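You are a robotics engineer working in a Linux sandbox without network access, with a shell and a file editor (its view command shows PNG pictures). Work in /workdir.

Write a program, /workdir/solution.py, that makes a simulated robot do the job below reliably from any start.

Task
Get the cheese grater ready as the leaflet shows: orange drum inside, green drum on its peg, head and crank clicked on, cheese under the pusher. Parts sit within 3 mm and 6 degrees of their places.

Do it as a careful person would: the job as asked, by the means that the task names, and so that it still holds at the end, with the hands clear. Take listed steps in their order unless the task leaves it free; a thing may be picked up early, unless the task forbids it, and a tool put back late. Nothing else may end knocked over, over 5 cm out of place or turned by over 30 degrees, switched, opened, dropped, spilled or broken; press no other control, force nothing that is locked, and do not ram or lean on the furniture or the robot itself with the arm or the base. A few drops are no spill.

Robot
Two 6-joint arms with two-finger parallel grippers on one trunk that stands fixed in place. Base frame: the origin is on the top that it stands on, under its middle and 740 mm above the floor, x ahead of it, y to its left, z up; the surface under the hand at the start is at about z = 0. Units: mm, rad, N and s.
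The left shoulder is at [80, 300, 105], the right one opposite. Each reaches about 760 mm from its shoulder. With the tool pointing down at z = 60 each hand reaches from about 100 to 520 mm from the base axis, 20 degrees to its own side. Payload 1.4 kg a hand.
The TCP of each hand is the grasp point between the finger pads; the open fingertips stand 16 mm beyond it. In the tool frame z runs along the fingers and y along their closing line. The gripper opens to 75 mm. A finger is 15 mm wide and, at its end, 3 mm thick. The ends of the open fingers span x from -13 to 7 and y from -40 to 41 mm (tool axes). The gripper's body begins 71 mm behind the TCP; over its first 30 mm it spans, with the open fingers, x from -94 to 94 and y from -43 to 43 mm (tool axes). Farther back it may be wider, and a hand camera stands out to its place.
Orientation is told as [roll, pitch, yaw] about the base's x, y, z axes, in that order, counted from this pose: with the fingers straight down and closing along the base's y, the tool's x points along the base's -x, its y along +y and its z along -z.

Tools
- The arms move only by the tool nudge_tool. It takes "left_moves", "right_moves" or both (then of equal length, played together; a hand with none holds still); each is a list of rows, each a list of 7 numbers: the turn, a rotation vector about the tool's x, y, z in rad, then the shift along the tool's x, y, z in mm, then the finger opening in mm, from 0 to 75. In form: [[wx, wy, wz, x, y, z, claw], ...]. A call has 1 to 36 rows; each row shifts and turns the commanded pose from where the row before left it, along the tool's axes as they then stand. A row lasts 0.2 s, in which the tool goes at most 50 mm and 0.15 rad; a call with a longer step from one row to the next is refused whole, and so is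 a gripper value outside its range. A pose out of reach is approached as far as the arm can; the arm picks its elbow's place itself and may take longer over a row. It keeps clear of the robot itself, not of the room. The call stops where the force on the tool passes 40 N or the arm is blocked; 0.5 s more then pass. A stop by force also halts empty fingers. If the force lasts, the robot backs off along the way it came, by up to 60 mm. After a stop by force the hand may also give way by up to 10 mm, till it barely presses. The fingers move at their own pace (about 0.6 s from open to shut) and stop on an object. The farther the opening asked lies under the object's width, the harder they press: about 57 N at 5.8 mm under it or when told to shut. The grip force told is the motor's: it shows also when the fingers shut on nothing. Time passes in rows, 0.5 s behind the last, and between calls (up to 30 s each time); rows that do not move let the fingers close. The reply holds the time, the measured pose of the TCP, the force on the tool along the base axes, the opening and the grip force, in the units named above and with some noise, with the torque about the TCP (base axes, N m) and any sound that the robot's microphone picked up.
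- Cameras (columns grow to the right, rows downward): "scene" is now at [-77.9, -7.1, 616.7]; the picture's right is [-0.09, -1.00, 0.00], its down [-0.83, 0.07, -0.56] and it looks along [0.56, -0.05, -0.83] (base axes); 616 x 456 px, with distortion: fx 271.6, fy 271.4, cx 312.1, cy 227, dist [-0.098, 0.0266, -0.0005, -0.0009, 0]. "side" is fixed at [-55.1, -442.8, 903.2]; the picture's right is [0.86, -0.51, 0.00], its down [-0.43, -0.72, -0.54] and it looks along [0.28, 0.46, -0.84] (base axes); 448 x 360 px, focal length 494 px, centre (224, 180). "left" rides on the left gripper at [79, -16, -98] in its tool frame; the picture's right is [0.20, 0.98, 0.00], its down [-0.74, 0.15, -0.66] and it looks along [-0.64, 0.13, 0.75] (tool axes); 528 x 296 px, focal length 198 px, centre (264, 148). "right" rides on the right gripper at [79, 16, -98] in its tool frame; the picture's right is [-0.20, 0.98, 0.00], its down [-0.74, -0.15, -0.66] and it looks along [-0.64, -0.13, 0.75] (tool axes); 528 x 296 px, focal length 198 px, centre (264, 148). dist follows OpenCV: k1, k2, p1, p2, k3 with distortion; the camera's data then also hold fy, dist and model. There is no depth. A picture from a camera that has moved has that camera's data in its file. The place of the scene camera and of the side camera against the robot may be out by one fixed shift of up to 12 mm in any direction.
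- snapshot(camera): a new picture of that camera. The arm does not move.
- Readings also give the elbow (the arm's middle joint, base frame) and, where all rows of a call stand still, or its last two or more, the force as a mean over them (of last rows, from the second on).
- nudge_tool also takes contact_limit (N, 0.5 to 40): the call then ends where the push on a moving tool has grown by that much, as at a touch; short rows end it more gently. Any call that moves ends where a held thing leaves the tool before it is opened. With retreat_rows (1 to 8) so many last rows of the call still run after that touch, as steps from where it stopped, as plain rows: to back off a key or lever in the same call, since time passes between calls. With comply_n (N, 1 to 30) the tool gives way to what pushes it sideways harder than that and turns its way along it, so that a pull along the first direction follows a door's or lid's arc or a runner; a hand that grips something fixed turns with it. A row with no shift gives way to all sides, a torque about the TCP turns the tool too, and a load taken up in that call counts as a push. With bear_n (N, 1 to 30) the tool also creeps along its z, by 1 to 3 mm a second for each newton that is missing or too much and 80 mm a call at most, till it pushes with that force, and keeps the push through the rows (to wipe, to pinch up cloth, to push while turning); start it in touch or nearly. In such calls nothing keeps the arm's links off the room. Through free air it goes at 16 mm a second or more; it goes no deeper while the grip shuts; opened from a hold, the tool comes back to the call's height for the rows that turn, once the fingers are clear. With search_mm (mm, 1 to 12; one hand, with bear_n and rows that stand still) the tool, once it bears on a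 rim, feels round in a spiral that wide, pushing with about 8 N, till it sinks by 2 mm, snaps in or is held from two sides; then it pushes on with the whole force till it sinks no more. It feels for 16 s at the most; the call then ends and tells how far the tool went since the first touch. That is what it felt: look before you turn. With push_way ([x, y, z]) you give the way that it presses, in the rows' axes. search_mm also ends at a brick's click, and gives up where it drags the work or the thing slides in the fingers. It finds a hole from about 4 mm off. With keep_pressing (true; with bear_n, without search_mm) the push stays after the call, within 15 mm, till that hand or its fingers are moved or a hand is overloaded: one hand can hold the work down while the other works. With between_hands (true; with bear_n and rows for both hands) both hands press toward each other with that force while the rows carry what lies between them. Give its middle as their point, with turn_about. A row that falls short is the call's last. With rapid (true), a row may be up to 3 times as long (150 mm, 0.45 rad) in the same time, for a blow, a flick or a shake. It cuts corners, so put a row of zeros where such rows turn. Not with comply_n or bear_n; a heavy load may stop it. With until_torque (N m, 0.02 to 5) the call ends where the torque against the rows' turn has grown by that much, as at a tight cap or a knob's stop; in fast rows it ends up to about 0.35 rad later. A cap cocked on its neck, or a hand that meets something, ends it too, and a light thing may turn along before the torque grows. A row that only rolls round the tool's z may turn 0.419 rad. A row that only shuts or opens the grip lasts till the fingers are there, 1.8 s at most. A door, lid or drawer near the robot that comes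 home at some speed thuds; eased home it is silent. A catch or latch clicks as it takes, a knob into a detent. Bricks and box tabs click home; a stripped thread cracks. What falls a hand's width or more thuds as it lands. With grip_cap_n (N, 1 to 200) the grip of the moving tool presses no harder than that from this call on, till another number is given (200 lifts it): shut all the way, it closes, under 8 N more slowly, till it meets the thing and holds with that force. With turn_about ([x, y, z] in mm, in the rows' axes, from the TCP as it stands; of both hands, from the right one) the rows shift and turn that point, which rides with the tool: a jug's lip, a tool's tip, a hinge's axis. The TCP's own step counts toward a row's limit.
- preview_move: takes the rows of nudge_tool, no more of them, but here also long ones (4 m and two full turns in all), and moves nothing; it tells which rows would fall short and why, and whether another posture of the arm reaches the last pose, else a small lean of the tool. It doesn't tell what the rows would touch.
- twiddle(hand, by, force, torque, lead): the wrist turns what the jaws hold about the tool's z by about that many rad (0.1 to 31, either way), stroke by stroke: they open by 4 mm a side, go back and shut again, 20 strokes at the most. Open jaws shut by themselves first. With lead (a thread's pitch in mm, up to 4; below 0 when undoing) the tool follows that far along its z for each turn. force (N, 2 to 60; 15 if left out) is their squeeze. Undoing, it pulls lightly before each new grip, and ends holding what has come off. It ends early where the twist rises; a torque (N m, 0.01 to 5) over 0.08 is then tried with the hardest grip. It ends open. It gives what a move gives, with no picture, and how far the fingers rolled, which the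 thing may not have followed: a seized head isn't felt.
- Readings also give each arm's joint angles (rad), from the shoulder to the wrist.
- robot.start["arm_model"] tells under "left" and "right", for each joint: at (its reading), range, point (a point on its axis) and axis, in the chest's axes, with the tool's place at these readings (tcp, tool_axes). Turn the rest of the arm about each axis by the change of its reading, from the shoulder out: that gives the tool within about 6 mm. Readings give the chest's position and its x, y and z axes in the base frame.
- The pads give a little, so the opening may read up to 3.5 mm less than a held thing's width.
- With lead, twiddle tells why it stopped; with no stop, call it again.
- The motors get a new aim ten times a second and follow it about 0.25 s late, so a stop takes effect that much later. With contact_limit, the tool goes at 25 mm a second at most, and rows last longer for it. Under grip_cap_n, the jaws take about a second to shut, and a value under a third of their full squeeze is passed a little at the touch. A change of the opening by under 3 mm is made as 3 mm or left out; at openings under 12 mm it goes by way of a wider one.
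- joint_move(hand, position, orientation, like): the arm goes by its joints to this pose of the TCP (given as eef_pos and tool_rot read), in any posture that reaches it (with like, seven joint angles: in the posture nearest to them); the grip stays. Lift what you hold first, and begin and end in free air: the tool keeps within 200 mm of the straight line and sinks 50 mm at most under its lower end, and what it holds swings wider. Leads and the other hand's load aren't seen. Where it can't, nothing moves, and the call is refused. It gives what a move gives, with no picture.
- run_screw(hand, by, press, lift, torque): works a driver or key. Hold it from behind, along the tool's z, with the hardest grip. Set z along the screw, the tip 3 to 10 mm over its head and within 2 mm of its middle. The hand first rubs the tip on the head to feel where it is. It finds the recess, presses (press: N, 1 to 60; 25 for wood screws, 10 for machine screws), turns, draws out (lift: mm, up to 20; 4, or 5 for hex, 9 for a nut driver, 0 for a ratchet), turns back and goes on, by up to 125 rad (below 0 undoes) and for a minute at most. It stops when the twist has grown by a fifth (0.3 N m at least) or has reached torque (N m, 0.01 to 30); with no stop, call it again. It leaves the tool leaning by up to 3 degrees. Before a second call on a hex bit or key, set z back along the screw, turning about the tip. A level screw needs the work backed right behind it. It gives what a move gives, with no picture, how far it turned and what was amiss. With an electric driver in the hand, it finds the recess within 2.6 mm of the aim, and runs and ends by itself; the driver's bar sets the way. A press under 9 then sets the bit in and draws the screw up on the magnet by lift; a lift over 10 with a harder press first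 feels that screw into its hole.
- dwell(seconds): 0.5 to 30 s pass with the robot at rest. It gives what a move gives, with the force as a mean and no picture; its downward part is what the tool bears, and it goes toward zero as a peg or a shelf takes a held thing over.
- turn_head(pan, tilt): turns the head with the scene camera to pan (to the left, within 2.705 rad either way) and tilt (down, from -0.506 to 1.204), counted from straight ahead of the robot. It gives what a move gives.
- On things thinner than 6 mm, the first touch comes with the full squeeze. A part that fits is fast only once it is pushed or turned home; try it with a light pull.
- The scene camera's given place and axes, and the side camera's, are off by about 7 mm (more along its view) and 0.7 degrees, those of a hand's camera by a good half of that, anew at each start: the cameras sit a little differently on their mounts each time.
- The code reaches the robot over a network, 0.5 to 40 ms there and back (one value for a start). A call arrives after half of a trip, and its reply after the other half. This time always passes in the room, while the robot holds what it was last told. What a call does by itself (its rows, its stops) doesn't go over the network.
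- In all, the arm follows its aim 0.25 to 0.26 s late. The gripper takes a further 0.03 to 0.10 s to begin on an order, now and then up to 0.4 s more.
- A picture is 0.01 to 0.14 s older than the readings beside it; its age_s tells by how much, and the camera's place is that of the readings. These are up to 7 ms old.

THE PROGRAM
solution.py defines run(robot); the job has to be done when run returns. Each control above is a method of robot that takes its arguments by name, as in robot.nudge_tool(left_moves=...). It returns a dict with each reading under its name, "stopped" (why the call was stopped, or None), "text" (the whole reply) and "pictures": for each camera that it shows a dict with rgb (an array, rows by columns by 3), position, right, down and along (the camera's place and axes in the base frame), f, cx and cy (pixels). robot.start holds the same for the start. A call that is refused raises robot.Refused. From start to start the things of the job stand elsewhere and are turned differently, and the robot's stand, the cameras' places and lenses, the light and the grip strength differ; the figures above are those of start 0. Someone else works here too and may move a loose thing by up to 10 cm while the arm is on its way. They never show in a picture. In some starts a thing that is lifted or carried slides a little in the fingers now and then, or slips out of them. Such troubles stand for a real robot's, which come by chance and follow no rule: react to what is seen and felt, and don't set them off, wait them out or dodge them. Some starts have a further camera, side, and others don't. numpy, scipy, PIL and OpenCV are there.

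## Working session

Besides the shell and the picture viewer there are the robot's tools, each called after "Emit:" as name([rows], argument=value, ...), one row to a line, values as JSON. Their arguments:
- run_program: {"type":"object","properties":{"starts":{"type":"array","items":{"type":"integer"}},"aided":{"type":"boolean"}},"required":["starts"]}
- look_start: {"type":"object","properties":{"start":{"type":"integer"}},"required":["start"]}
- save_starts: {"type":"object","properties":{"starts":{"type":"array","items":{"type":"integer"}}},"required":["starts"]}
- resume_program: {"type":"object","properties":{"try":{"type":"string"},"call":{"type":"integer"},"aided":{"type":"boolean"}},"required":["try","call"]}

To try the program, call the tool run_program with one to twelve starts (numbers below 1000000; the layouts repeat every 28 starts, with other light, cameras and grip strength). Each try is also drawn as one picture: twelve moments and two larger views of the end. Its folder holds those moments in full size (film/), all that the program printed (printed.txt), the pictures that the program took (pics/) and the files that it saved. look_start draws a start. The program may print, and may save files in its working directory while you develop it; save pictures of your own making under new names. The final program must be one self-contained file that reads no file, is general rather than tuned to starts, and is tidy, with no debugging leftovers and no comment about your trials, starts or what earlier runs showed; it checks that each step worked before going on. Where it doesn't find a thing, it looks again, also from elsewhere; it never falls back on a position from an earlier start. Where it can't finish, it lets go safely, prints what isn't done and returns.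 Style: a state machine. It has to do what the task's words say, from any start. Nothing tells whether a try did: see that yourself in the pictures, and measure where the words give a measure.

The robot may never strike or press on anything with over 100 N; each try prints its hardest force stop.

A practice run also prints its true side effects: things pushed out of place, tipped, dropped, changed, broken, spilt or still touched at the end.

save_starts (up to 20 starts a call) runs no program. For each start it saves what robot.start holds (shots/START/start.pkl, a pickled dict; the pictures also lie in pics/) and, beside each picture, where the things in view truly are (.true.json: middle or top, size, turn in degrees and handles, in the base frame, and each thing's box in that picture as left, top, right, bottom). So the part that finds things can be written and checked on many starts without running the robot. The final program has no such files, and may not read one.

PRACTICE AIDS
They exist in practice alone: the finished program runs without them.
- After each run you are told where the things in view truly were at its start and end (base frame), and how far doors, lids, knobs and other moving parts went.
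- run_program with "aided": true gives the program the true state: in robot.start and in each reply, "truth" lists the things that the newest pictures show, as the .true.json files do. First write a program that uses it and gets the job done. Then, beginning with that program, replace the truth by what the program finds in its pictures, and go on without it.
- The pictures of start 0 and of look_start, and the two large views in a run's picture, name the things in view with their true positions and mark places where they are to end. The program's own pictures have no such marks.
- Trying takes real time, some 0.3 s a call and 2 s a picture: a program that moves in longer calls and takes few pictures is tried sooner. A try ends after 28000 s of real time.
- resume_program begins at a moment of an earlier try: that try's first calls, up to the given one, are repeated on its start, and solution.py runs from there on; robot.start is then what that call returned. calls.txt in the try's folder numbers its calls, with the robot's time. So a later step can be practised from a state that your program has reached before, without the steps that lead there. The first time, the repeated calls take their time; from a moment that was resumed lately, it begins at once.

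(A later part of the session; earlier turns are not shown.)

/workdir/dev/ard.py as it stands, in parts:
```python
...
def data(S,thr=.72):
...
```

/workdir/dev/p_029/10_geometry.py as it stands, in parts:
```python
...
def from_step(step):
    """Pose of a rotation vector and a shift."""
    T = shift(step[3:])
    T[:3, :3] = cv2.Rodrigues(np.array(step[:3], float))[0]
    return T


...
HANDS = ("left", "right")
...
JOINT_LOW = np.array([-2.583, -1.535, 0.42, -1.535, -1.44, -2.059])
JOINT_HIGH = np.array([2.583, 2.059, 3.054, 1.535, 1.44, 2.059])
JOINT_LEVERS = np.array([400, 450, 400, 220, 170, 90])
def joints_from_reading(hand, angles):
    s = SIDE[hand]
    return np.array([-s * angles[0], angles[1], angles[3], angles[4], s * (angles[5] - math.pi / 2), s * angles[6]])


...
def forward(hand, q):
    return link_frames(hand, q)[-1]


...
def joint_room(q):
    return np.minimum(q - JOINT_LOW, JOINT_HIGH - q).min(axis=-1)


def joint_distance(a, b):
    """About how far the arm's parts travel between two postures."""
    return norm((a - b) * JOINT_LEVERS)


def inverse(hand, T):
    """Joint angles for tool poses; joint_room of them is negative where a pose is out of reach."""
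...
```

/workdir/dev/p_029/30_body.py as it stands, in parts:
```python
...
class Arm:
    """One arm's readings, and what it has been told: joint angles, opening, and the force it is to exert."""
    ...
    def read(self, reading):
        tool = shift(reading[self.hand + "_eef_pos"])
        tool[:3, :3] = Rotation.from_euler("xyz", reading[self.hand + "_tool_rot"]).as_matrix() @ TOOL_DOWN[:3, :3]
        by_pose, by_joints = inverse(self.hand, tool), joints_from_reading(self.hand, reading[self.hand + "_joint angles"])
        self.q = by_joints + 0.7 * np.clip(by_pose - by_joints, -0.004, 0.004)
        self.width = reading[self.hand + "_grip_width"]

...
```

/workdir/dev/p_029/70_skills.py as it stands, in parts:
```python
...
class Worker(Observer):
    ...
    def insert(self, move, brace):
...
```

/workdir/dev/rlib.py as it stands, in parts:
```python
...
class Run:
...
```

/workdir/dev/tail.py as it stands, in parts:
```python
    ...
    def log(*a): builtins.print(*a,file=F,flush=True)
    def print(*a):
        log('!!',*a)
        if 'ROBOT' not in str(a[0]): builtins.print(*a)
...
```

```bash
cd /workdir; sed -n 150,368p p/20_shapes.py
```

```text
    for z, n in ((14, 2), (7, 3), (-1, 3), (-11, 3), (-22, 4), (-35, 4), (-49, 4), (-66, 5)):
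        low, high, thick, back = (np.interp(z, FINGER[:, 0], FINGER[:, k]) for k in range(1, 5))
        r = thick / 2
        balls += [(x, back + r, z, r + (14 - z) / 25) for x in np.linspace(low + r, high - r, n)]
    return np.array(balls)


FINGER_BALLS = finger_balls()
PALM_BALLS = np.vstack([np.c_[grid((-78, -44, -10), (-30, 0, 30), (-85,)), np.full(9, 19)],
                        ball_row((-44, 0, -120, 38), (-44, 0, -180, 38), 3)])
ARM_BALLS = {1: np.vstack([(0, -12, 5, 52), (0, 12, 5, 52), ball_row((0, 0, 60, 42), (0, 0, 200, 42), 4), (0, 0, 258, 52)]),
             2: np.vstack([ball_row((70, 0, 60, 38), (240, 0, 60, 42), 5), (15, 0, 52, 52)]),
             3: np.array([(40, 0, -38, 38), (66, 0, -70, 44)], float)}
TRUNK_BALLS = np.vstack([(0, 0, 20, 66), (0, 0, 60, 62), ball_row((-8, 0, 110, 32), (-170, 0, 560, 32), 12),
                         *[(60, 300 * s, z, 48) for s in (1, -1) for z in (15, 55)]])
ARM_FOOT = Prism(88, 218, 0, 65)


def hand_balls(hand, opening):
    """Balls (x, y, z, radius) that cover the gripper and its camera, in the tool's frame, for one or many openings."""
    camera = ball_row((0, 0, -128, 18), (*apply(CAMERA[hand], (0, 0, -10)), 21), 4)
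    balls = np.vstack([FINGER_BALLS, FINGER_BALLS * (1, -1, 1, 1), PALM_BALLS, camera])
    sides = np.repeat([0.5, -0.5, 0], [len(FINGER_BALLS), len(FINGER_BALLS), len(PALM_BALLS) + len(camera)])
    return balls + np.multiply.outer(opening, np.outer(sides, (0, 1, 0, 0)))


def robot_balls(hand, q, in_tool):
    """Centres and radii of the balls that cover an arm; those of the upper arm come first, those in the tool last."""
    frames = link_frames(hand, q)
    groups = {**ARM_BALLS, 5: in_tool}
    return (np.concatenate([apply(frames[link], balls[..., :3]) for link, balls in groups.items()], axis=-2),
            np.concatenate([balls[(0,) * (balls.ndim - 2)][:, 3] for balls in groups.values()]))


# ---------------------------------------------------------------- the grater's parts

Grip = namedtuple("Grip", "pose width opening cost")


def grips(point, closing, width, tilts, way=-Z, pad=6.0, gap=11.0, cost=0.0):
    """Tool poses that pinch a part at a point: coming along `way`, tilted about the closing line, either way round."""
    found = []
    for y in (unit(closing), -unit(closing)):
        T = shift(point)
        T[:3, :3] = np.column_stack([unit(cross(y, way)), y, cross(unit(cross(y, way)), y)])
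        found += [Grip(T @ turn("y", tilt * DEG) @ shift(0, 0, -pad), width, min(OPEN, width + 2 * gap),
                       cost + 0.4 * min(1, (tilt / 90) ** 2)) for tilt in tilts]
    return found


class Shape:
    """A part as cameras and planner know it: its twins (turns that leave it the same), rests and grips."""

    def __init__(self, mesh, prisms, twins=SAME[None], rests=(SAME,), holds=(), weight=0.0, solid=None, squeeze=200):
        self.mesh, self.solid, self.prisms, self.twins, self.weight = mesh, solid or mesh, prisms, twins, weight
        self.squeeze = squeeze
        self.round = len(twins) > 4 and np.allclose(twins[:, 2, 2], 1)
        self.rests = [self.laid(R) for R in rests]
        self.points = self.spread(np.vstack([mesh.vertices, mesh.surface_samples(300)[0]]), 48)
        self.grips = []
        for grip in filter(self.fits, holds):
            if all(abs(twins @ grip.pose - other.pose).max((1, 2)).min() > 0.01 for other in self.grips):
                self.grips.append(grip)

    def laid(self, R):
        """The part turned by R, its middle over the origin and its lowest point on z = 0."""
        return shift(*-apply(R, self.mesh.centre)[:2], -apply(R, self.mesh.vertices)[:, 2].min()) @ R

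    def spread(self, points, n):
        chosen, gaps = [], norm(points - self.mesh.centre)
        for _ in range(n):
            chosen.append(points[gaps.argmax()])
            gaps = np.minimum(gaps, norm(points - chosen[-1]))
        return np.array(chosen)

    def fits(self, grip):
        balls = hand_balls("left", grip.opening)
        return (self.distance(SAME, apply(grip.pose, balls[:, :3])) - balls[:, 3]).min() > 3

    def distance(self, T, points):
        return np.min([prism.distance(T, points) for prism in self.prisms], axis=0)

    def twin_near(self, T, other):
        """Of the poses that look the same as T, the one nearest to another pose."""
        if self.round:
            D = inv(T) @ other
            return T @ turn("z", math.atan2(D[1, 0] - D[0, 1], D[0, 0] + D[1, 1]))
        twins = T @ self.twins
        return twins[(twins[:, :3, :3] * other[:3, :3]).sum((1, 2)).argmax()]

    def mismatch(self, T, other):
        """How far the middle is off and by what angle the part is turned."""
        return (norm(apply(T, self.mesh.centre) - apply(other, self.mesh.centre)),
                norm(to_step(inv(self.twin_near(T, other)) @ other)[:3]))


BOARD_TOP, PLATE_TOP, POST_TOP, HOPPER_TOP = 12.0, 17.5, 85.4, 141.0
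POST, PEG, RING = shift(40.1, -35.3, 0), shift(35.2, 53.1, 0), shift(-48.3, -35.4, 0)
HOPPER, BARREL = shift(7.2, 0, 0), shift(0, 0, 59.2) @ turn("y", math.pi / 2)


def stand_shape():
    mesh = Mesh(stack([(200, 180, 0), (200, 180, PLATE_TOP - 2), (196, 176, PLATE_TOP)], RED, corner=25),
                lathe([(29.6, PLATE_TOP + 0.05), (24.1, POST_TOP)], RED, POST),
                stack([(29.5, 17.6, POST_TOP + 0.05), (29.5, 17.6, 108)], WHITE, POST),
                lathe([(22.5, PLATE_TOP + 0.05), (22.5, 32.5), (18.5, 40.5)], WHITE, PEG))
    prisms = [Prism(200, 180, 0, PLATE_TOP + 2, corner=25), cylinder(27.5, 0, POST_TOP, POST, taper=-0.081),
              Prism(30, 18, POST_TOP, 108, POST), cylinder(22.5, 0, 40.5, PEG)]
    holds = [grip for off, tilt in grid(np.arange(-75, 91, 15) * DEG, (-15, 0, 15))
             for grip in grips(apply(POST, 72 * Z), apply(turn("z", off), POST[:3, 3]), 51, [tilt], gap=12,
                               cost=12 * math.sin(off) ** 2 + abs(tilt) / 5)]
    return Shape(mesh, prisms, holds=holds, weight=13.0)


def head_shape():
    def saddle(length, width, z=None, side=1):
        ys = np.linspace(-width / 2, width / 2, 7)
        return np.array([(7.2 + s * length / 2, s * y, 59.2 + side * math.sqrt(31.8 ** 2 - y * y) if z is None else z)
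                         for s in (1, -1) for y in ys])

    hopper = [saddle(51.1, 44.9), saddle(51.1, 44.9, HOPPER_TOP), saddle(46.1, 39.9, HOPPER_TOP), saddle(46.1, 39.9)]
    foot = [saddle(44, 33.7, 0), saddle(44, 33.7, side=-1), saddle(31, 19, side=-1), saddle(31, 19, 0)]
    barrel = [(8.3, 43), (8.3, 38), (27.9, 38), (27.9, -40), (30, -43), (32, -43), (32, 43), (8.3, 43)]
    mesh = Mesh((hopper + hopper[:1], RED), (foot + foot[:1], RED), lathe(barrel, RED, BARREL))
    prisms = [Prism(44, 34, 0, 40, HOPPER), cylinder(32, -43, 43, BARREL), Prism(51.1, 44.9, 80, HOPPER_TOP, HOPPER, wall=2.5)]
    tilts = range(-100, 101, 10)
    holds = grips((7.2, 0, 120), Y, 44.9, tilts, pad=2) + grips((7.2, 0, 120), X, 51.1, tilts, pad=2)
    holds += grips((7.2, 0, 104), Y, 44.9, (-110, -90, -70, 70, 90, 110), cost=1)
    holds += grips((7.2, 0, 14), Y, 33.7, (-150, -130, -110, -90, -70, 70, 90, 110, 130, 150), cost=1)
    holds += [grip for s in (1, -1) for grip in grips((25 * s, 0, 59.2), Y, 64, range(-60, 61, 20), -s * X, cost=2)]
    holds += grips((7.2, 0, 12), X, 44, (-150, -130, -110, 110, 130, 150), cost=1)
    rests = [SAME, turn("y", 90 * DEG), turn("y", -90 * DEG), turn("x", 87 * DEG), turn("x", -87 * DEG), turn("x", math.pi)]
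    return Shape(mesh, prisms, rests=rests, holds=holds, weight=1.5)


def drum_shape(colour):
    profile = [(24, 85), (24, 15.5), (24, 0), (29.1, 0), (29.1, 15.5), (27.3, 15.5), (27.3, 89.3), (27.6, 92.3), (25, 95), (7.6, 95),
               (7.6, 105.3)]
    mesh = Mesh(lathe(profile, [GREY] + [colour] * 4 + [GREY] + [colour] * 4),
                lathe([(5.7, 105.35), (5.7, 119.6), (4.3, 121)], WHITE, n=12))
    tilts = range(-100, 101, 10)
    holds = grips((0, 0, 76), Y, 54.4, tilts) + grips((0, 0, 55), Y, 54.4, tilts)
    if colour == ORANGE:
        holds += grips((0, 0, 3), Y, 58, (-65, -58, -52, -45, 45, 52, 58, 65), Z, pad=8, cost=0.3)
    return Shape(mesh, [cylinder(28.5, 0, 92.6), cylinder(7.8, 92.6, 121)], all_round(24), [SAME, turn("x", 91 * DEG)],
                 holds, weight=0.9)


def cup_shape():
    mesh = Mesh(lathe([(35.8, 0), (44.5, 58), (41.7, 58), (33, 3)], WHITE))
    prisms = [cylinder(40.2, 0, 58, taper=0.15, wall=3), cylinder(36, 0, 3)]
    holds = grips((41.2, 0, 45), (1, 0, -0.15), 4.5, range(-75, 76, 15), gap=13)
    return Shape(mesh, prisms, all_round(24), [SAME, turn("x", 81.4 * DEG), turn("x", math.pi)], holds, weight=0.5,
                 solid=Mesh(lathe([(35.8, 0), (44.5, 58)], WHITE)))


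def pusher_shape():
    mesh = Mesh(block(43.2, 37.8, 0.3, 60, 1.5, WHITE), block(52, 46, 51, 64, 3.3, WHITE))
    tilts = range(-100, 101, 10)
    holds = grips((0, 0, 58), Y, 46, tilts, pad=4) + grips((0, 0, 58), X, 52, tilts, pad=4)
    for y, width, way in ((X, 42.8, Y), (Y, 37.8, X), (Z, 64, Y)):
        holds += grips((0, 0, 32), y, width, range(-180, 180, 15), way, gap=7, cost=1)
    rests = [SAME, turn("x", 85.5 * DEG), turn("y", 85 * DEG), turn("x", math.pi)]
    return Shape(mesh, [Prism(43, 38, 0, 53), Prism(52, 46, 53, 64)], all_round(2), rests, holds, weight=0.5)


def crank_shape():
    knob = shift(65.3, 0, 0)
    mesh = Mesh(lathe([(13, 0), (13, 19.3)], WHITE, n=24), stack([(66, 16.9, 0), (66, 16.9, 6.9)], WHITE, shift(42, 0, 0)),
                lathe([(7.8, 6.95), (10.8, 12), (10.8, 41), (7.8, 46)], RED, knob, 16))
    prisms = [cylinder(13, 0, 19.3), Prism(75, 17, 0, 7, shift(37.5, 0, 0)), cylinder(11, 0, 46, knob)]
    holds = [grip for T in all_round(12)[:6] for grip in grips((0, 0, 11.5), T[:3, 1], 26, range(-48, 49, 12), pad=9)]
    knob_hidden = [grip.pose[0, 0] < 0 and abs(grip.pose[0, 1]) > 0.1 for grip in holds]
    holds = [grip._replace(cost=grip.cost + 5 * hidden) for grip, hidden in zip(holds, knob_hidden)]
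    holds += [grip for y in (X, Y) for grip in grips((65.3, 0, 28), y, 21.6, range(-135, 136, 15), pad=9, cost=1.0)]
    return Shape(mesh, prisms, rests=[SAME, turn("x", 90 * DEG), turn("x", -90 * DEG)], holds=holds, weight=0.3)


def cheese_shape():
    twins = np.tile(SAME, (24, 1, 1))
    twins[:, :3, :3] = Rotation.create_group("O").as_matrix()
    return Shape(Mesh(block(36, 36, 0, 36, 2, YELLOW)), [Prism(36, 36, 0, 36)], about((0, 0, 18), twins),
                 holds=grips((0, 0, 31), Y, 36, range(-60, 61, 10), pad=10), weight=0.5, squeeze=3)


def leaflet_shape():
    slope = shift(0, -96, 2) @ turn("x", 60 * DEG) @ shift(0, 156, 0)
    return Shape(Mesh(stack([(422, 313, -3), (422, 313, 0)], PAPER, slope)), [Prism(440, 330, -170, 8, slope)],
                 solid=Mesh(stack([(420, 190, 0), (420, 190, 1)], PAPER)))


def board_shape():
    rim = [(680, 240, 6), (720, 280, 6), (720, 280, BOARD_TOP), (680, 240, BOARD_TOP), (680, 240, 6)]
    return Shape(Mesh(stack([(720, 280, 0), (720, 280, BOARD_TOP)], BEECH)), [Prism(720, 280, -20, BOARD_TOP)], all_round(2),
                 solid=Mesh(stack(rim, BEECH)))


SHAPES = {"stand": stand_shape(), "green drum": drum_shape(GREEN), "board": board_shape(), "orange drum": drum_shape(ORANGE),
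          "head": head_shape(), "cheese": cheese_shape(), "leaflet": leaflet_shape(), "cup": cup_shape(),
          "crank": crank_shape(), "pusher": pusher_shape()}
SCENERY = ("board", "leaflet")
# Turns after which a part looks the same from afar, but not from close by.
LOOKALIKES = {"pusher": [turn("z", 90 * DEG)]}

# Where each part belongs, in the leaflet's order: on which part, its pose there, the way out (in that part's axes), its
# own point that goes in first, how far it slides in, from how much farther out it comes straight, how far short of its
# place it is let go, how far short it may be left, the push that seats it, and how well it has to be aimed.
Seat = namedtuple("Seat", "host pose out tip depth lead short near push slack")
SEATS = {"cup": Seat("stand", RING @ shift(0, 0, 18), Z, (0, 0, 0), 8, 25, 0, 3.5, 3, 1.5),
         "green drum": Seat("stand", PEG @ shift(0, 0, 18), Z, (0, 0, 0), 23, 25, 0, 3.5, 6, 1.5),
         "head": Seat("stand", POST @ shift(0, 0, POST_TOP) @ inv(HOPPER), Z, (7.2, 0, 0), 23, 25, 0, 3, 30, 1.0),
         "orange drum": Seat("head", BARREL @ shift(0, 0, -59), -X, (0, 0, 92.6), 77, 45, 0, 7, 4, 1.5),
         "crank": Seat("head", BARREL @ shift(0, 0, 47.2), X, (0, 0, 0), 16, 25, 0, 3, 28, 1.0),
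         "cheese": Seat("head", HOPPER @ shift(-0.6, 0, 84.5), Z, (0, 0, 0), 56.5, 25, 40.5, 12, 0, 1.2),
         "pusher": Seat("head", HOPPER @ shift(0, 0, 120.5), Z, (0, 0, 0), 20.5, 25, 3, 3.5, 0, 1.0)}
# The parts that click on, each with the part that has to be held against the push.
CLICK_ON = {"head": None, "crank": "orange drum"}
```

```bash
cd /workdir/dev; cat > /tmp/t.py <<'E'
import sys; sys.path.insert(0,'/workdir/dev')
from rlib import *
np.set_printoptions(precision=3,suppress=True,linewidth=200)
R=Run(29,49)
print(JOINT_LOW,JOINT_HIGH)
for i in list(range(575,590))+list(range(627,645)):
    n,a,r=R.log[i]
    if n=='nudge_tool':
        q=joints_from_reading('right',r['right_joint angles'])
        print(i,q,joint_room(q),r['right_eef_pos'],r['right_ft_force'],r['stopped'])
E
OMP_NUM_THREADS=1 python3 /tmp/t.py | cut -c1-260; cat ../p/60_space.py
```

```text
[-2.583 -1.535  0.42  -1.535 -1.44  -2.059] [2.583 2.059 3.054 1.535 1.44  2.059]
575 [ 1.665 -0.215  2.162  0.307 -1.136 -1.26 ] 0.30379632679489665 [160.1, 57.0, 202.4] [0.9, -0.9, -0.6] None
576 [-0.688  0.103  2.274  0.981  0.684 -1.201] 0.5539999999999999 [306.4, -325.3, 63.0] [0.3, 1.4, 0.7] None
577 [-0.688  0.103  2.274  0.981  0.684 -1.201] 0.5539999999999999 [306.4, -325.3, 63.0] [-0.1, 0.5, 0.6] None
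579 [-0.75   0.094  2.231  1.065  0.625 -1.152] 0.47 [296.0, -342.9, 68.6] [-0.3, 0.3, -1.4] None
581 [-0.764  0.091  2.211  1.079  0.62  -1.129] 0.45599999999999996 [296.4, -348.0, 72.6] [1.2, 0.7, -1.1] None
583 [-0.6    0.15   2.36   0.726  0.658 -1.34 ] 0.694 [323.0, -315.4, 26.3] [-0.9, -1.3, 1.3] None
585 [-0.592  0.136  2.37   0.721  0.651 -1.33 ] 0.6839999999999997 [320.5, -312.6, 26.1] [1.1, -1.3, -0.2] None
587 [-0.599  0.136  2.37   0.721  0.651 -1.326] 0.6839999999999997 [320.6, -314.5, 26.1] [1.2, -0.1, -0.4] None
589 [-0.595  0.133  2.37   0.728  0.651 -1.323] 0.6839999999999997 [319.5, -313.2, 27.0] [1.1, -0.6, -0.8] None
628 [-0.656 -0.353  2.625  0.709  0.651 -1.864] 0.19500000000000006 [297.4, -313.1, 63.8] [0.2, 2.2, 1.2] None
630 [-0.74  -0.365  2.581  0.787  0.622 -1.772] 0.28700000000000014 [290.3, -331.6, 71.0] [0.6, -0.3, -1.8] None
632 [-0.745 -0.361  2.559  0.792  0.613 -1.756] 0.30300000000000016 [293.2, -337.0, 75.4] [-0.6, 2.6, -0.8] None
634 [-0.75  -0.356  2.559  0.784  0.611 -1.751] 0.3080000000000003 [294.3, -339.0, 74.4] [0.3, 1.3, -0.1] None
636 [-0.752 -0.347  2.559  0.782  0.627 -1.744] 0.31500000000000017 [294.5, -338.0, 74.9] [-0.7, 2.2, 0.2] None
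637 [-0.532 -0.188  2.686  0.333  0.571 -2.023] 0.03600000000000003 [331.7, -317.1, 26.7] [-0.3, -2.4, 1.7] None
639 [-0.531 -0.213  2.698  0.326  0.58  -2.026] 0.03300000000000036 [331.1, -315.4, 30.5] [2.7, -1.1, -0.2] None
641 [-0.536 -0.216  2.698  0.335  0.583 -2.025] 0.03400000000000025 [329.7, -315.3, 30.6] [0.9, 0.1, -0.6] None
643 [-0.532 -0.222  2.698  0.333  0.581 -2.028] 0.03100000000000014 [330.8, -314.9, 32.2] [0.2, 1.5, -0.8] None
644 [-0.515 -0.222  2.698  0.311  0.583 -2.053] 0.006000000000000227 [335.0, -313.3, 34.2] [-0.4, -1.3, -1.6] None
# ---------------------------------------------------------------- free space and routes

MIRROR = {hand: np.array([s, 1, 1, 1, s, s]) for hand, s in SIDE.items()}
PARKED = np.array([-0.1, -0.67, 1.7, 1.42, 0.12, -0.82])
OVERVIEWS = np.array([(0.14, 0.3, 1.28, 1.42, -0.6, 1.9), (-1.04, -0.3, 1.69, 1.42, -0.21, 0.91),
                      (-1.18, -0.33, 1.67, 1.42, 0.63, -1.89), (-0.43, -0.18, 0.99, 1.33, -0.14, -1.65),
                      (-0.42, 0.33, 0.81, 1.09, -0.5, -1.9), (-0.38, -0.7, 2.02, 1.42, 0.66, -1.9), PARKED])
TALLEST_PART, NEAREST_WALLS, LEAST_WRIST_REACH, PARKING_ROOM = 160.0, np.array([660.0, 430]), 40.0, 25.0


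def is_parked(hand, q):
    return abs(q - PARKED * MIRROR[hand]).max() < 0.1


def ball_gaps(points, balls):
    """Distance from each point to the nearest of some balls."""
    points, centres = np.float32(points), np.float32(balls[..., :3])
    squares = norm(points)[..., None] ** 2 + norm(centres)[..., None, :] ** 2 - 2 * points @ np.swapaxes(centres, -1, -2)
    return (np.sqrt(np.maximum(squares, 0)) - np.float32(balls[..., None, :, 3])).min(-1)


def part_balls(name, T):
    return np.c_[apply(T, SHAPES[name].points), np.full(len(SHAPES[name].points), 2)]


class Space:
    """One arm's true kinematics and all that is in its way; `other` is the posture of the other arm, if not the present."""

    def __init__(self, world, hand, other=None):
        self.hand, self.base, self.zero = hand, world.base(hand), world.joint_errors(hand, world.postures[hand])[0]
        self.things = {name: world.pose(name) for name in world.local if world.carrier(name) != hand}
        self.floor, self.walls = (0, world.walls - 12) if self.things else (TALLEST_PART, NEAREST_WALLS)
        self.load = np.vstack([np.zeros((0, 4)), *[part_balls(name, inv(world.pose(hand)) @ world.pose(name))
                                                   for name in world.local if world.carrier(name) == hand]])
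        self.balls = TRUNK_BALLS
        self.avoid_other(world, world.postures[OTHER[hand]].q if other is None else other)

    def avoid_other(self, world, q):
        hand = OTHER[self.hand]
        centres, radii = robot_balls(hand, q + world.error(hand, "zero"), hand_balls(hand, world.postures[hand].width))
        self.balls = np.vstack([self.balls, np.c_[apply(world.base(hand), centres), radii + PARKING_ROOM * is_parked(hand, q)]])

    def but(self, **things):
        """The same space with some things elsewhere, or gone where the pose is None."""
        space = copy(self)
        space.things = {name: T for name, T in {**self.things, **things}.items() if T is not None}
        return space

    def joints(self, tools):
        return inverse(self.hand, inv(self.base) @ tools) - self.zero

    def joints_leaning(self, tools):
        """Joint angles for tool poses, with the tool leaning outward a little where the wrist cannot bend far enough."""
        q = self.joints(tools)
        pivot = shift(tools[..., :3, 3]) @ turn("z", q[..., 0])
        return self.joints(pivot @ turn("y", np.clip(1.6 * (JOINT_HIGH[3] - 0.045 - q[..., 3]), -0.2, 0)) @ inv(pivot) @ tools)

    def tool(self, q):
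        return self.base @ forward(self.hand, q + self.zero)

    def gaps(self, points, radii, close=()):
        """Room around balls. Things that may come close, and the table with its board, seem several times as far."""
        flat, radii = points.reshape(-1, 3), np.broadcast_to(radii, points.shape[:-1]).ravel()
        gaps = np.minimum((flat[:, 2] - self.floor - radii) * (4 if "board" in close else 1), (self.walls - flat[:, :2]).min(1) - radii)
        for name, T in self.things.items():
            shape = SHAPES[name]
            near = np.flatnonzero((abs(apply(inv(T), flat) - shape.mesh.centre) - shape.mesh.half).max(1) - radii < 60)
            gaps[near] = np.minimum(gaps[near], (shape.distance(T, flat[near]) - radii[near]) * (4 if name in close else 1))
        return gaps.reshape(points.shape[:-1])

    def clearance(self, q, opening, close=(), loaded=False):
        """Least room around the arm for each row of joint angles."""
        in_tool = hand_balls(self.hand, opening)
        centres, radii = robot_balls(self.hand, q + self.zero, np.vstack([in_tool, self.load]) if loaded else in_tool)
        centres = apply(self.base, centres)
        upper, tool = len(ARM_BALLS[1]), sum(map(len, ARM_BALLS.values()))
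        own = np.dstack([centres[:, :upper + 3], np.broadcast_to(radii[:upper + 3], (len(q), upper + 3))])
        wrist = link_frames(self.hand, q * (0, 1, 1, 1, 1, 1))[4][:, 0, 3] - BASE[self.hand][0, 3]
        as_read = apply(forward(self.hand, q), in_tool[..., :3])
        as_read[..., 1] = abs(as_read[..., 1])
        return np.min([wrist - LEAST_WRIST_REACH, self.gaps(centres[:, upper - 2:], radii[upper - 2:], close).min(1),
                       (ball_gaps(centres[:, upper - 1:], self.balls) - radii[upper - 1:]).min(1),
                       (ball_gaps(centres[:, tool:], own) - radii[tool:]).min(1),
                       (ARM_FOOT.distance(BASE["left"], as_read).T - in_tool[..., 3]).min(1)], axis=0)

    def route(self, start, goal, opening):
        """Corners of a way for the arm and its load that keeps well clear of things, except where its ends do not."""
        rng, ends = np.random.default_rng(0), np.array([start, goal])
        room_at_ends = self.clearance(ends, opening, loaded=True)

        def toll(a, b):
            q = np.linspace(a, b, int(joint_distance(a, b) / 12) + 3)
            room = self.clearance(q, opening, loaded=True)
            needed = (room_at_ends - 2 + margin / 150 * joint_distance(q[:, None], ends)).min(1)
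            return np.inf if (room < np.minimum(needed, margin)).any() else np.maximum(50 - room, 0).sum() * 0.8

        def scatter(count, width):
            nodes = start + rng.uniform(-0.2, 1.2, (count, 1)).clip(0, 1) * (goal - start)
            nodes += rng.uniform(0.1, 1, (count, 1)) * rng.normal((0, -0.35, -0.25, 0, 0, 0), width / JOINT_LEVERS, (count, 6))
            return np.clip(nodes, JOINT_LOW + 0.06, JOINT_HIGH - 0.06)

        raised = self.joints_leaning(np.vstack([shift(0, 0, up) @ self.tool(ends) @ shift(0, 0, -back)
                                                for up, back in ((40, 0), (90, 0), (0, 50))]))
        usual = np.vstack([np.clip(raised, JOINT_LOW + 0.04, JOINT_HIGH - 0.04), PARKED * MIRROR[self.hand], scatter(60, 90)])
        for margin, hard in ((20, False), (20, True), (10, True)):
            nodes = explore(ends, scatter(700, 300), toll) if hard else usual[self.clearance(usual, opening, loaded=True) > 12]
            corners = cheapest_way(np.vstack([ends, *nodes]), toll)
            if corners is not None:
                return corners
        raise NoWay(f"no free way for the {self.hand} arm")


def explore(ends, targets, toll):
    """Grows trees of free ways from both ends toward the targets; returns the nodes of the first two ways that meet."""
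    def nearest(tree, q):
        return tree[joint_distance(np.array([way[-1] for way in tree]), q).argmin()]

    trees = [[[end]] for end in ends]
    for target in targets:
        trees.reverse()
        way = nearest(trees[0], target)
        node = way[-1] + (target - way[-1]) * 130 / max(130, joint_distance(target, way[-1]))
        if toll(way[-1], node) < np.inf:
            trees[0].append(way + [node])
            other = nearest(trees[1], node)
            if toll(node, other[-1]) < np.inf:
                return [*way[1:], node, *other[1:]]
    return []


def cheapest_way(nodes, toll):
    """The nodes that lead from the first to the second. A leg's toll is asked only once the leg lies on the best way."""
    costs = joint_distance(nodes[:, None], nodes) + 120
    asked, best = np.zeros(costs.shape, bool), (np.inf, None)
    for attempt in range(250):
        total, before = dijkstra(costs, indices=0, return_predecessors=True)
        if total[1] >= best[0] or (attempt > 40 and best[1] is not None):
            break
        way = [1]
        while way[0] != 0:
            way.insert(0, before[way[0]])
        for a, b in zip(way, way[1:]):
            if not asked[a, b]:
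                asked[a, b] = asked[b, a] = True
                costs[a, b] = costs[b, a] = costs[a, b] + toll(nodes[a], nodes[b])
        best = min(best, (costs[way[:-1], way[1:]].sum(), nodes[way[1:]]), key=lambda option: option[0])
    return best[1]
```

```bash
cd /workdir/dev; cat > cmd_drift.py <<'E'
import sys,glob; sys.path.insert(0,'/workdir/dev')
from rlib import *
np.set_printoptions(precision=1,suppress=True,linewidth=200)
for d in sorted(glob.glob('/workdir/runs/'+sys.argv[1])):
    run,s=d.split('/')[-1].split('_start')
    try: R=Run(run,s)
    except Exception as e: continue
    arms={h:Arm(h,R.log[0][2]) for h in HANDS}
    cmd={h:forward(h,arms[h].q) for h in HANDS}; out={h:[] for h in HANDS}
    for i,(n,a,r) in enumerate(R.log):
        if n!='nudge_tool' or 'stopped' not in r: continue
        for h in HANDS:
            rows=a.get(h+'_moves') or []
            for row in rows: cmd[h]=cmd[h]@from_step(row[:6])
            arms[h].read(r)
            if r['stopped'] or any(k.startswith(h) and 'reach' in k for k in r):
                cmd[h]=forward(h,arms[h].q); out[h].append(f'<{i}{"S" if r["stopped"] else "R"}>')
            elif rows and len(rows)<36 and np.abs(np.array(rows)[:,3:6]).sum()>200:
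                out[h].append(str(int(joint_distance(inverse(h,cmd[h]),arms[h].q))))
    for h in HANDS:
        v=[int(x) for x in out[h] if x[0]!='<']
        if len(v)<len(out[h]) or max(v)>11: print(run,s,h,' '.join(out[h]))
E
OMP_NUM_THREADS=1 python3 cmd_drift.py '02[6-9]_*' | cut -c1-260; grep -n "def joint_distance" -A3 ../p/10_geometry.py; grep -n "JOINT_LEVERS =" ../p/*.py
```

```text
026 1 left 4 4 6 5 8 13 5 5 6 6 5 5 2 5 5 6 10 5 4 8 7 9 9 6 7 7 7 7 8 12 5 5 9 12 7 8 12
026 1 right 7 4 7 5 4 9 5 5 6 7 5 4 39 7 8 8 5 8 7 7 5 9 8 11 7 13 5 5 4 7 7 5 4
026 12 left 8 9 8 6 3 7 14 5 5 <41S> 4 5 6 5 7 9 6 13 7 6 4 6 11 5 8 <219S> 5 8 5 4 11 4 6 11 5 5 4 5 7 10 7 4 12 4 5 10 5 5 6 4
026 12 right 4 11 6 4 7 9 9 <41S> 6 5 5 3 6 8 6 6 10 7 4 7 5 3 4 <219S> 7 2 5 12 12 5 8 8 8 3 8 6 6 6 6 6 6 4 5 13 7 10 5 5 7 6 6
026 16 right 5 9 4 4 8 10 7 6 10 7 10 6 9 6 7 6 7 8 10 9 16 4
026 19 left 5 9 7 5 10 11 3 4 7 3 5 8 5 5 12 7 7 7 7 7 5 4 5 5 6 5
026 19 right 6 8 7 4 8 5 7 4 33 8 4 6 7 9 5 7 6 8 9 9 6 7
026 21 left 6 10 5 5 3 5 6 6 8 5 6 9 4 13 8 5 8 8 7 7 8 7 6 10
026 21 right 4 12 5 7 11 16 4 14 32 4 13 8 7 8 6 14 10 7 9 5 11 1 6
026 22 left 8 2 5 4 3 5 6 4 5 5 4 8 10 9 5 13 5 10 10 21 8 6 17 14 7 11 18 25 7 11 17 8 6 10 7 17 8 15 5 10 13 6 16 12
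026 22 right 5 5 8 3 10 14 4 6 3 4 7 7 11 3 9 4 6 7 5 8 6 5 8 5 4 7 3 9 5 5 11 7 5 8 9 11 7 4 11 4
026 23 left 3 7 6 5 4 7 3 5 6 7 9 4 6 6 6 4 8 12 4 11 6 7 9 12 6
026 23 right 5 6 5 5 2 7 6 7 6 6 33 11 5 3 10 6 7 8 5 10 4 8 7 5 7 8 3 9 7
026 24 left 7 7 4 6 4 15 4 6 10 5 20 3 8 9 5 7 7 7 8 10 5 9 <439S> 7 8 3 6 5 7 6 8 5
026 24 right 3 7 6 5 5 9 6 8 5 6 31 7 6 8 6 6 11 4 7 8 7 12 <439S> 11 11 8 9 18 7 6 4 12 9 13 4
026 25 left 4 5 10 4 2 22 4 7 5 4 6 6 5 5 6 7 8 10 4 6 4 9 6 4 3 6 7 5
026 25 right 4 3 7 5 4 5 6 6 6 8 9 6 8 8 4 13 8 11 10 4 6 4 6 7 6 7 6 4
026 26 right 6 5 6 6 3 7 4 9 36 4 4 5 4 4 2 9 7 8 3 6 6 7 9 12
026 27 left 3 8 4 5 11 16 4 7 4 5 7 6 4 9 3 5 14 5 5 5 3 14 6 6 11
026 27 right 9 8 7 5 3 13 7 9 4 11 5 9 38 4 11 11 7 8 7 11 3 6 7 7 11 9 4 7 6 5 13 12
026 3 left 3 6 10 6 4 10 5 10 7 7 16 4 9 8 5 13 7 6 5 17 8 8 6 6 7 13 8 6 21 20 6 8 5 13 14 5
027 12 left 3 8 12 7 4 6 11 5 5 8 8 5 6 5 7 6 7 7 3 7 9 4 7 <325S> 5 4 4 5 9 14 4 8 10 <461S> 5 2 5 6 8 9 4 13 5 6 7 5 3 11 5 8 8 3 7 5 10 5 9 5 5 5 9 7 2 4 8 6 6
027 12 right 4 5 4 5 6 9 6 9 7 5 9 3 9 6 10 7 7 <325S> 6 5 4 5 7 6 4 6 5 4 6 <461S> 4 11 8 4 8 15 6 7 6 5 9 5 3 2 15 8 8 6 5 11 6 5 8 5 4 6 7 4
027 22 left 10 4 6 4 3 7 4 4 8 5 7 5 4 4 10 5 10 3 7 12 1 6 8
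027 22 right 5 6 8 5 2 3 6 6 4 8 6 5 11 3 8 4 4 9 3 4 3 8 14
027 28 left 6 7 3 4 4 6 3 4 7 8 4 7 4 7 9 15 4 5 11 8 26 15 9 10 11 7 6 10 6 8 20 9 11 10 17 14 20 17 18 11 13 10 12 12 15 7 22
027 28 right 7 6 7 5 9 11 6 5 6 3 6 8 7 8 8 7 3 2 6 8 8 7 6 12 3 6 10 6 14 8 11 6 11 9 12 16 13 10 7 12 9 4 12 9 14 12 9 9 8 8 6 16
027 30 left 3 5 6 4 6 5 4 13 8 9 7 6 5 13 5 11 5 7 7 5 <284S> 4 3 17 11 4 9 <327R> 44 <340R> <342R> <344R> <345R> 17 19 10 11 36 21 <415R> <417R> <418R> <432R> <445R> <447R> <448R> <462R> 12
027 30 right 8 5 5 4 9 5 5 4 1 10 12 6 3 10 13 <284S> 6 5 10 5 8 10 8 5 10 4 7 9 9 6 14 6 10 7 9 17
027 32 left 3 8 4 6 11 8 8 6 6 7 4 9 3 13 8 6 6 7 19 7 7 9 8 8 6 5 5 5 6 4 9 9
027 32 right 3 4 6 5 6 17 7 5 5 10 5 8 4 6 5 7 10 10 7 4 5 6 5 9 4 9 7 12 7 6 11 3 7 17 8 10
027 33 left 3 6 9 4 5 9 6 5 6 6 6 5 8 6 7 8 9 5 6 5 3 5 13 6
027 33 right 5 8 6 4 6 9 8 12 9 7 6 9 5 6 8 5 10 7 6 3 7 8 6 6 7 6 5 6 2 4
027 35 left 2 10 8 4 4 5 12 5 6 6 4 7 6 7 12 9 3 7 6 5 8 8 8 8 8 11 8 8 11 10 6 7 7 6 10 5 8 7
027 35 right 6 5 10 5 10 18 6 9 2 5 9 4 4 6 22 5 19 7 6 7 7 6 5 7 18 4 8 40 6 6 6 7 20 4 9 6 8 7 7 10 7 6 6 7 5 13 7 7 6 6
027 36 left 8 5 5 4 4 4 5 15 7 6 4 4 17 5 7 8 8 6 6 5 6 6 4 6 7 5 4 8
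027 36 right 6 5 4 8 12 8 5 8 6 5 6 5 5 7 4 9 13 10 10 8 6 6 8 6 6
027 38 left 5 9 6 4 7 10 3 6 11 7 5 5 4 10 7 6 9 6 9 13 12 10 7 3 9 11
027 38 right 8 5 5 4 6 17 5 6 7 4 7 6 4 8 8 10 6 10 5 5 6 4 7 6 8
027 41 right 5 6 5 4 3 8 6 3 5 6 32 6 8 6 7 7 3 12 8 16 8 8 5 9 7 2
027 51 left 3 9 6 4 7 6 5 6 8 4 9 6 7 4 <256S> 6 5 4 5 14 5 8 <332S> 5 7 7 4 4 6 4 7 8 6 7 6 7 5 5 5 4
027 51 right 9 6 6 5 3 8 6 8 9 10 7 33 10 6 7 6 6 8 <256S> 4 11 5 5 9 9 5 9 6 <332S> 6 5 6 3 6 6 9 3 10 5 12 5 11
027 55 left 6 6 7 5 13 19 4 9 8 5 4 6 5 13 5 11 13 8 7 2 7 5 1
027 55 right 3 7 5 5 3 6 7 7 6 8 7 8 36 8 5 4 4 7 5 7 9 5 4 5 5 8 12 10 16
028 29 left 10 8 7 3 8 14 6 7 7 8 5 7 4 7 10 5 5 6 7 4 7 6 7 3 7 6 5 12 3 8 9 8 8 12
028 29 right 7 5 6 4 9 8 7 9 6 5 9 11 6 9 5 5 8 6 8 6 9 3 5 6 9 4 7 4 6 8 6 12
028 30 left 4 3 5 5 8 8 4 6 6 8 15 6 2 12 8 7 8 4 3 3 9 <298S> 14 7 5 7 12 8 <337S> 18 10 3 2 11 6 6 5 8 7 9 6 14 7 10 10 18 15 7 5 15 18 7 7 11
028 30 right 8 6 7 5 14 9 7 3 11 5 6 5 7 8 12 7 <298S> 11 12 11 7 <337S> 9 7 6 4 9 8 3 4 7 4 5 6 16 6 3 13 9 4 5 8 7 5 4 5 25 5 8 6 6 7 10
028 31 left 6 5 5 5 4 6 10 5 5 6 10 6 11 5 13 11 12 3 4 12 7 8 6 6 6 5 5 9
028 31 right 4 4 6 5 2 5 5 8 7 5 8 5 4 4 8 10 5 12 6 5
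028 34 right 4 3 7 4 6 8 6 9 5 6 6 8 7 5 5 7 8 4 7 5 12 6 12 9 7 4 4 5 9 13 3 2 2 4 4 8 9 7
028 37 left 8 6 5 4 9 12 5 3 6 7 7 8 6 3 8 10 6 12 9 4 6 8 9 4 2 8 <438R> <441R> <443R> <444R> <445R> <446R> <449R> <450R> 4 9 9 8 4 11 6 <482R> <484R> <486R> <488R> <490R> <491R> <493R> 12 16 9 8 17 24 6 6 11 7 17
028 37 right 5 8 7 4 4 16 5 5 8 9 7 5 8 7 6 5 10 5 10 6 5 7 9 23 10 7 9 9 4 7 3 11 4 10 3 6 13 11 5 6 11
028 39 left 5 7 6 4 2 10 5 2 10 5 12 4 4 7 13 10 5 8 15 5 6 9 4 3 12 9 12 6 8 8 8
028 40 left 7 8 4 4 7 11 5 4 5 7 7 7 4 9 6 5 9 4 3 5 6 <286S> 3 8 8 4 7 5 7 6 12 4 8 11 7 5 8 10 5 8 6 6 6 7
028 40 right 5 12 3 5 10 5 6 8 5 5 6 5 3 4 7 <286S> 5 4 5 9 4 7 6 6 4 4 2 9 6 4 6 5 13 13 10 7
028 42 left 6 7 5 6 2 8 12 5 4 8 9 7 7 4 10 5 2 13 5 7 10
028 42 right 10 3 9 6 5 11 5 6 7 8 32 8 6 6 4 5 7 9 7 7 8 7 8 3 6 6
028 43 left 9 3 9 6 6 5 8 7 6 14 14 7 8 5 12 5 5 4 4 8 5 7 9 3 6 <569S> 8 12 5 6 2 14 5 8 6 4 8
028 43 right 6 5 4 6 4 6 3 10 2 9 6 8 4 5 6 9 6 4 10 9 6 14 <569S> 4 3 4 3 10 7 4 9 5 6 5
028 45 left 4 6 4 6 1 10 4 7 6 13 7 9 9 10 11 6 10 7 9 6 9 9 14 6 9 9 13 14 5 11 7 8 7
028 47 left 4 9 6 4 8 10 3 3 10 4 7 13 5 8 5 6 7 10 4 4 5 5 4 5 7 3 10
028 47 right 6 9 7 5 8 13 6 6 32 4 6 8 7 7 6 13 6 13 4 5 4 6
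028 48 right 3 9 5 6 7 11 3 4 5 6 7 4 8 13 10 4 6 4 7 6 4 11 4 8
029 44 right 4 5 7 4 3 8 6 4 6 6 8 7 8 10 15 10 7 8 8 12 13 11 7
029 46 left 6 5 7 4 13 6 9 10 9 7 6 4 14 7 7 5 8 15 3 14 9 8 11 20
029 46 right 6 5 5 4 4 4 4 3 9 7 32 6 9 7 14 12 15 11 6 4 9 5 8 9
029 49 left 6 5 5 5 6 6 4 5 3 2 5 8 6 12 5 6 7 4 6 <326S> 40 8 36 16 13 17 29 14 23 12 12 16 23 17 18 8 31 12 14 16 30
029 49 right 7 2 5 7 16 20 4 12 34 5 7 13 5 7 6 9 8 4 <326S> 56 37 57 24 17 29 52 31 25 63 <644R> 11 8 6 8 17 9 9 9 5 5 7 18 14
029 50 left 7 3 12 6 6 16 9 4 4 4 6 5 6 12 8 5 5 4 5 6 5 5 5
029 52 left 7 3 5 8 3 8 8 5 10 6 6 6 5 7 15 8 6 6 8 9 8 8 6 12 6 8
029 52 right 6 10 6 5 6 12 6 6 6 8 31 6 6 8 1 7 8 7 9 7 7 8 6 12 7 12
029 53 right 5 10 10 6 5 10 5 7 6 7 4 4 7 11 6 4 9 7 15 11 11
029 54 left 6 5 7 7 5 13 5 7 6 7 6 11 8 5 6 6 10 13 7 6 13 9 13 5 11 13 5 10 5 15 4 5 3 14
029 54 right 7 6 6 4 3 18 4 9 36 4 8 8 6 5 4 9 5 4 4 8 10
029 56 left 9 8 7 4 10 4 4 8 4 5 9 6 9 8 5 10 8 7 6 2 3 14 12 7 7 6 14 7 4 10 14
029 56 right 6 5 4 6 10 11 9 5 6 7 7 6 7 7 6 2 8 5 5 11 8 9 8 6 15 27 14 14 5 10 10
029 61 left 8 8 5 6 6 15 5 7 9 7 3 5 5 8 8 11 7 9 4 8 8 7 11 7 8 8 7
029 61 right 4 7 5 4 9 6 4 14 10 6 8 3 10 4 6 6 16 10 8 11 8 9 6 6 5 5 3
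029 63 left 6 7 8 4 7 5 6 11 5 11 7 4 6 7 10 3 9 6 7 8 14 7 7 5 3 9 7 6 <195S> 7 3 5 5 3 4 3 8 5 6 5 4 6 11 8 9 7 7 8 4 3 <499S> 8
029 63 right 4 6 8 4 6 7 5 13 5 7 6 5 4 4 4 8 3 7 6 3 13 8 2 7 8 5 6 8 8 6 6 <195S> 9 6 7 4 6 15 4 6 5 9 6 5 4 7 4 7 41 7 6 6 7 6 6 7 7 <499S>
029 64 left 5 11 7 2 6 11 9 12 3 8 12 7 7 6 7 7 8 16 11 5 4 9 7 4 11
029 64 right 5 5 4 4 6 4 7 10 5 4 11 6 5 14 6 9 10 7 7 11 10 4 4 2 5
029 65 left 5 7 6 5 8 6 5 6 3 8 4 7 5 4 7 13 7 16 5 6 13 9 22
029 65 right 7 11 4 4 2 6 4 6 7 6 12 7 11 7 6 6 4 5 9 7 5 13
152:def joint_distance(a, b):
153-    """About how far the arm's parts travel between two postures."""
154-    return norm((a - b) * JOINT_LEVERS)
155-
../p/10_geometry.py:115:JOINT_LEVERS = np.array([400, 450, 400, 220, 170, 90])
```

```bash
cd /workdir/dev; cat > /tmp/t.py <<'E'
import sys,glob; sys.path.insert(0,'/workdir/dev')
from rlib import *
from scipy.optimize import least_squares
np.set_printoptions(precision=3,suppress=True,linewidth=200)
for run,s,i0 in ((29,49,326),(28,30,298),(28,30,337),(26,24,439),(27,30,284),(28,43,569)):
  R=Run(run,s)
  print(R.log[i0][2]['stopped'], [k for k in R.log[i0][2] if not k.startswith(('left','right'))])
  for h in HANDS:
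    arm=Arm(h,R.log[i0][2]); q0=arm.q; prev=[r for n,a,r in R.log[:i0] if n=='nudge_tool'][-1]
    qp=Arm(h,prev).q
    M=np.eye(4); data=[]
    for i,(n,a,r) in enumerate(R.log):
        if i<=i0 or n!='nudge_tool' or 'stopped' not in r: continue
        if r['stopped'] or any(k.startswith(h) and 'reach' in k for k in r): break
        rows=a.get(h+'_moves') or []
        for row in rows: M=M@from_step(row[:6])
        if rows and len(rows)<36 and np.abs(np.array(rows)[:,3:6]).sum()>100: data.append((M,Arm(h,r).q))
    if len(data)<3: continue
    f=lambda d:np.concatenate([(inverse(h,forward(h,q0+d)@M)-q)*JOINT_LEVERS for M,q in data])
    x=least_squares(f,np.zeros(6),loss='soft_l1',f_scale=3)
    print(run,s,h,len(data),'cmd-read',x.x,'before-read',qp-q0,'rms',np.sqrt((x.fun**2).mean()).round(1), R.log[i0][2][h+'_ft_force'],R.log[i0][2][h+'_ft_torque'])
E
OMP_NUM_THREADS=1 python3 /tmp/t.py | cut -c1-330
```

```text
stopped in row 5 (right hand): the arm was blocked; the commanded pose is now the measured one ['stopped', 'text', 'clock', 'chest position', 'chest axes', 'stops so far', 'stopped in row 5 (right hand)', 'truth', 'pictures']
29 49 left 22 cmd-read [-0.001 -0.004  0.006 -0.016 -0.036  0.006] before-read [ 0.003 -0.     0.004 -0.018 -0.041  0.   ] rms 2.5 [1.2, -1.5, -1.9] [0.19, 0.01, 0.13]
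29 49 right 11 cmd-read [ 0.005  0.003  0.001 -0.089  0.039 -0.009] before-read [-0.003  0.004 -0.003 -0.08   0.042  0.   ] rms 3.1 [-0.6, 0.2, 1.1] [-0.12, 0.0, -0.06]
stopped in row 12 (left hand): the held thing left the tool; the commanded pose is now the measured one ['stopped', 'text', 'clock', 'chest position', 'chest axes', 'heard', 'stopped in row 12 (left hand)', 'truth', 'pictures']
28 30 left 6 cmd-read [-0.003 -0.     0.003 -0.001  0.001  0.004] before-read [ 0.159  0.395 -0.124 -0.086  0.112  0.311] rms 3.5 [0.1, -2.7, -0.1] [-0.05, 0.03, 0.02]
28 30 right 4 cmd-read [ 0.011 -0.013  0.009 -0.003 -0.002 -0.015] before-read [-0.    -0.     0.001 -0.001  0.     0.   ] rms 2.1 [0.3, -1.2, -1.1] [0.05, -0.06, 0.0]
stopped in row 8 (left hand): the held thing left the tool; the commanded pose is now the measured one ['stopped', 'text', 'clock', 'chest position', 'chest axes', 'stopped in row 8 (left hand)', 'truth', 'pictures']
28 30 left 28 cmd-read [-0.001 -0.006  0.01  -0.006 -0.002  0.003] before-read [-0.004  0.041  0.134 -0.163  0.006  0.001] rms 3.1 [0.2, -0.1, -0.5] [0.01, -0.01, -0.01]
28 30 right 31 cmd-read [ 0.004 -0.004  0.004  0.001 -0.001 -0.004] before-read [-0.001 -0.     0.    -0.001  0.002  0.   ] rms 3.0 [1.5, 0.7, 0.0] [0.0, 0.02, 0.01]
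stopped in row 10 (right hand): the held thing left the tool; the commanded pose is now the measured one ['stopped', 'text', 'clock', 'chest position', 'chest axes', 'stopped in row 10 (right hand)', 'truth', 'pictures']
26 24 left 10 cmd-read [ 0.001  0.001 -0.001  0.001  0.002 -0.004] before-read [ 0.002 -0.001  0.001  0.     0.     0.   ] rms 2.6 [-1.0, -0.1, -0.1] [-0.02, -0.01, -0.01]
26 24 right 12 cmd-read [-0.001 -0.     0.007 -0.011  0.005  0.001] before-read [-0.57   0.016  0.402 -0.365 -0.089 -0.049] rms 2.7 [-2.1, -0.3, -1.6] [-0.01, -0.04, 0.05]
stopped in row 7 (right hand): the held thing left the tool; the commanded pose is now the measured one ['stopped', 'text', 'clock', 'chest position', 'chest axes', 'stopped in row 7 (right hand)', 'truth', 'pictures']
27 30 left 6 cmd-read [-0.007 -0.007  0.009 -0.004  0.002  0.005] before-read [0. 0. 0. 0. 0. 0.] rms 3.0 [1.7, -0.1, 1.8] [0.01, -0.05, 0.0]
27 30 right 22 cmd-read [ 0.002 -0.    -0.003 -0.004  0.    -0.006] before-read [ 0.203 -0.116 -0.13  -0.077 -0.222  0.218] rms 3.4 [0.5, 0.9, 0.5] [-0.05, -0.03, 0.03]
stopped in row 8 (left hand): the held thing left the tool; the commanded pose is now the measured one ['stopped', 'text', 'clock', 'chest position', 'chest axes', 'stopped in row 8 (left hand)', 'truth', 'pictures']
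28 43 left 11 cmd-read [-0.003  0.    -0.007  0.02  -0.008  0.017] before-read [ 0.001  0.063  0.107 -0.165 -0.002  0.005] rms 2.7 [1.1, 1.7, -1.1] [-0.03, 0.01, -0.05]
28 43 right 12 cmd-read [ 0.009 -0.001  0.002  0.003 -0.009 -0.007] before-read [ 0.001 -0.     0.    -0.001 -0.001 -0.001] rms 2.3 [-0.5, -0.2, -1.8] [0.01, -0.04, 0.01]
```

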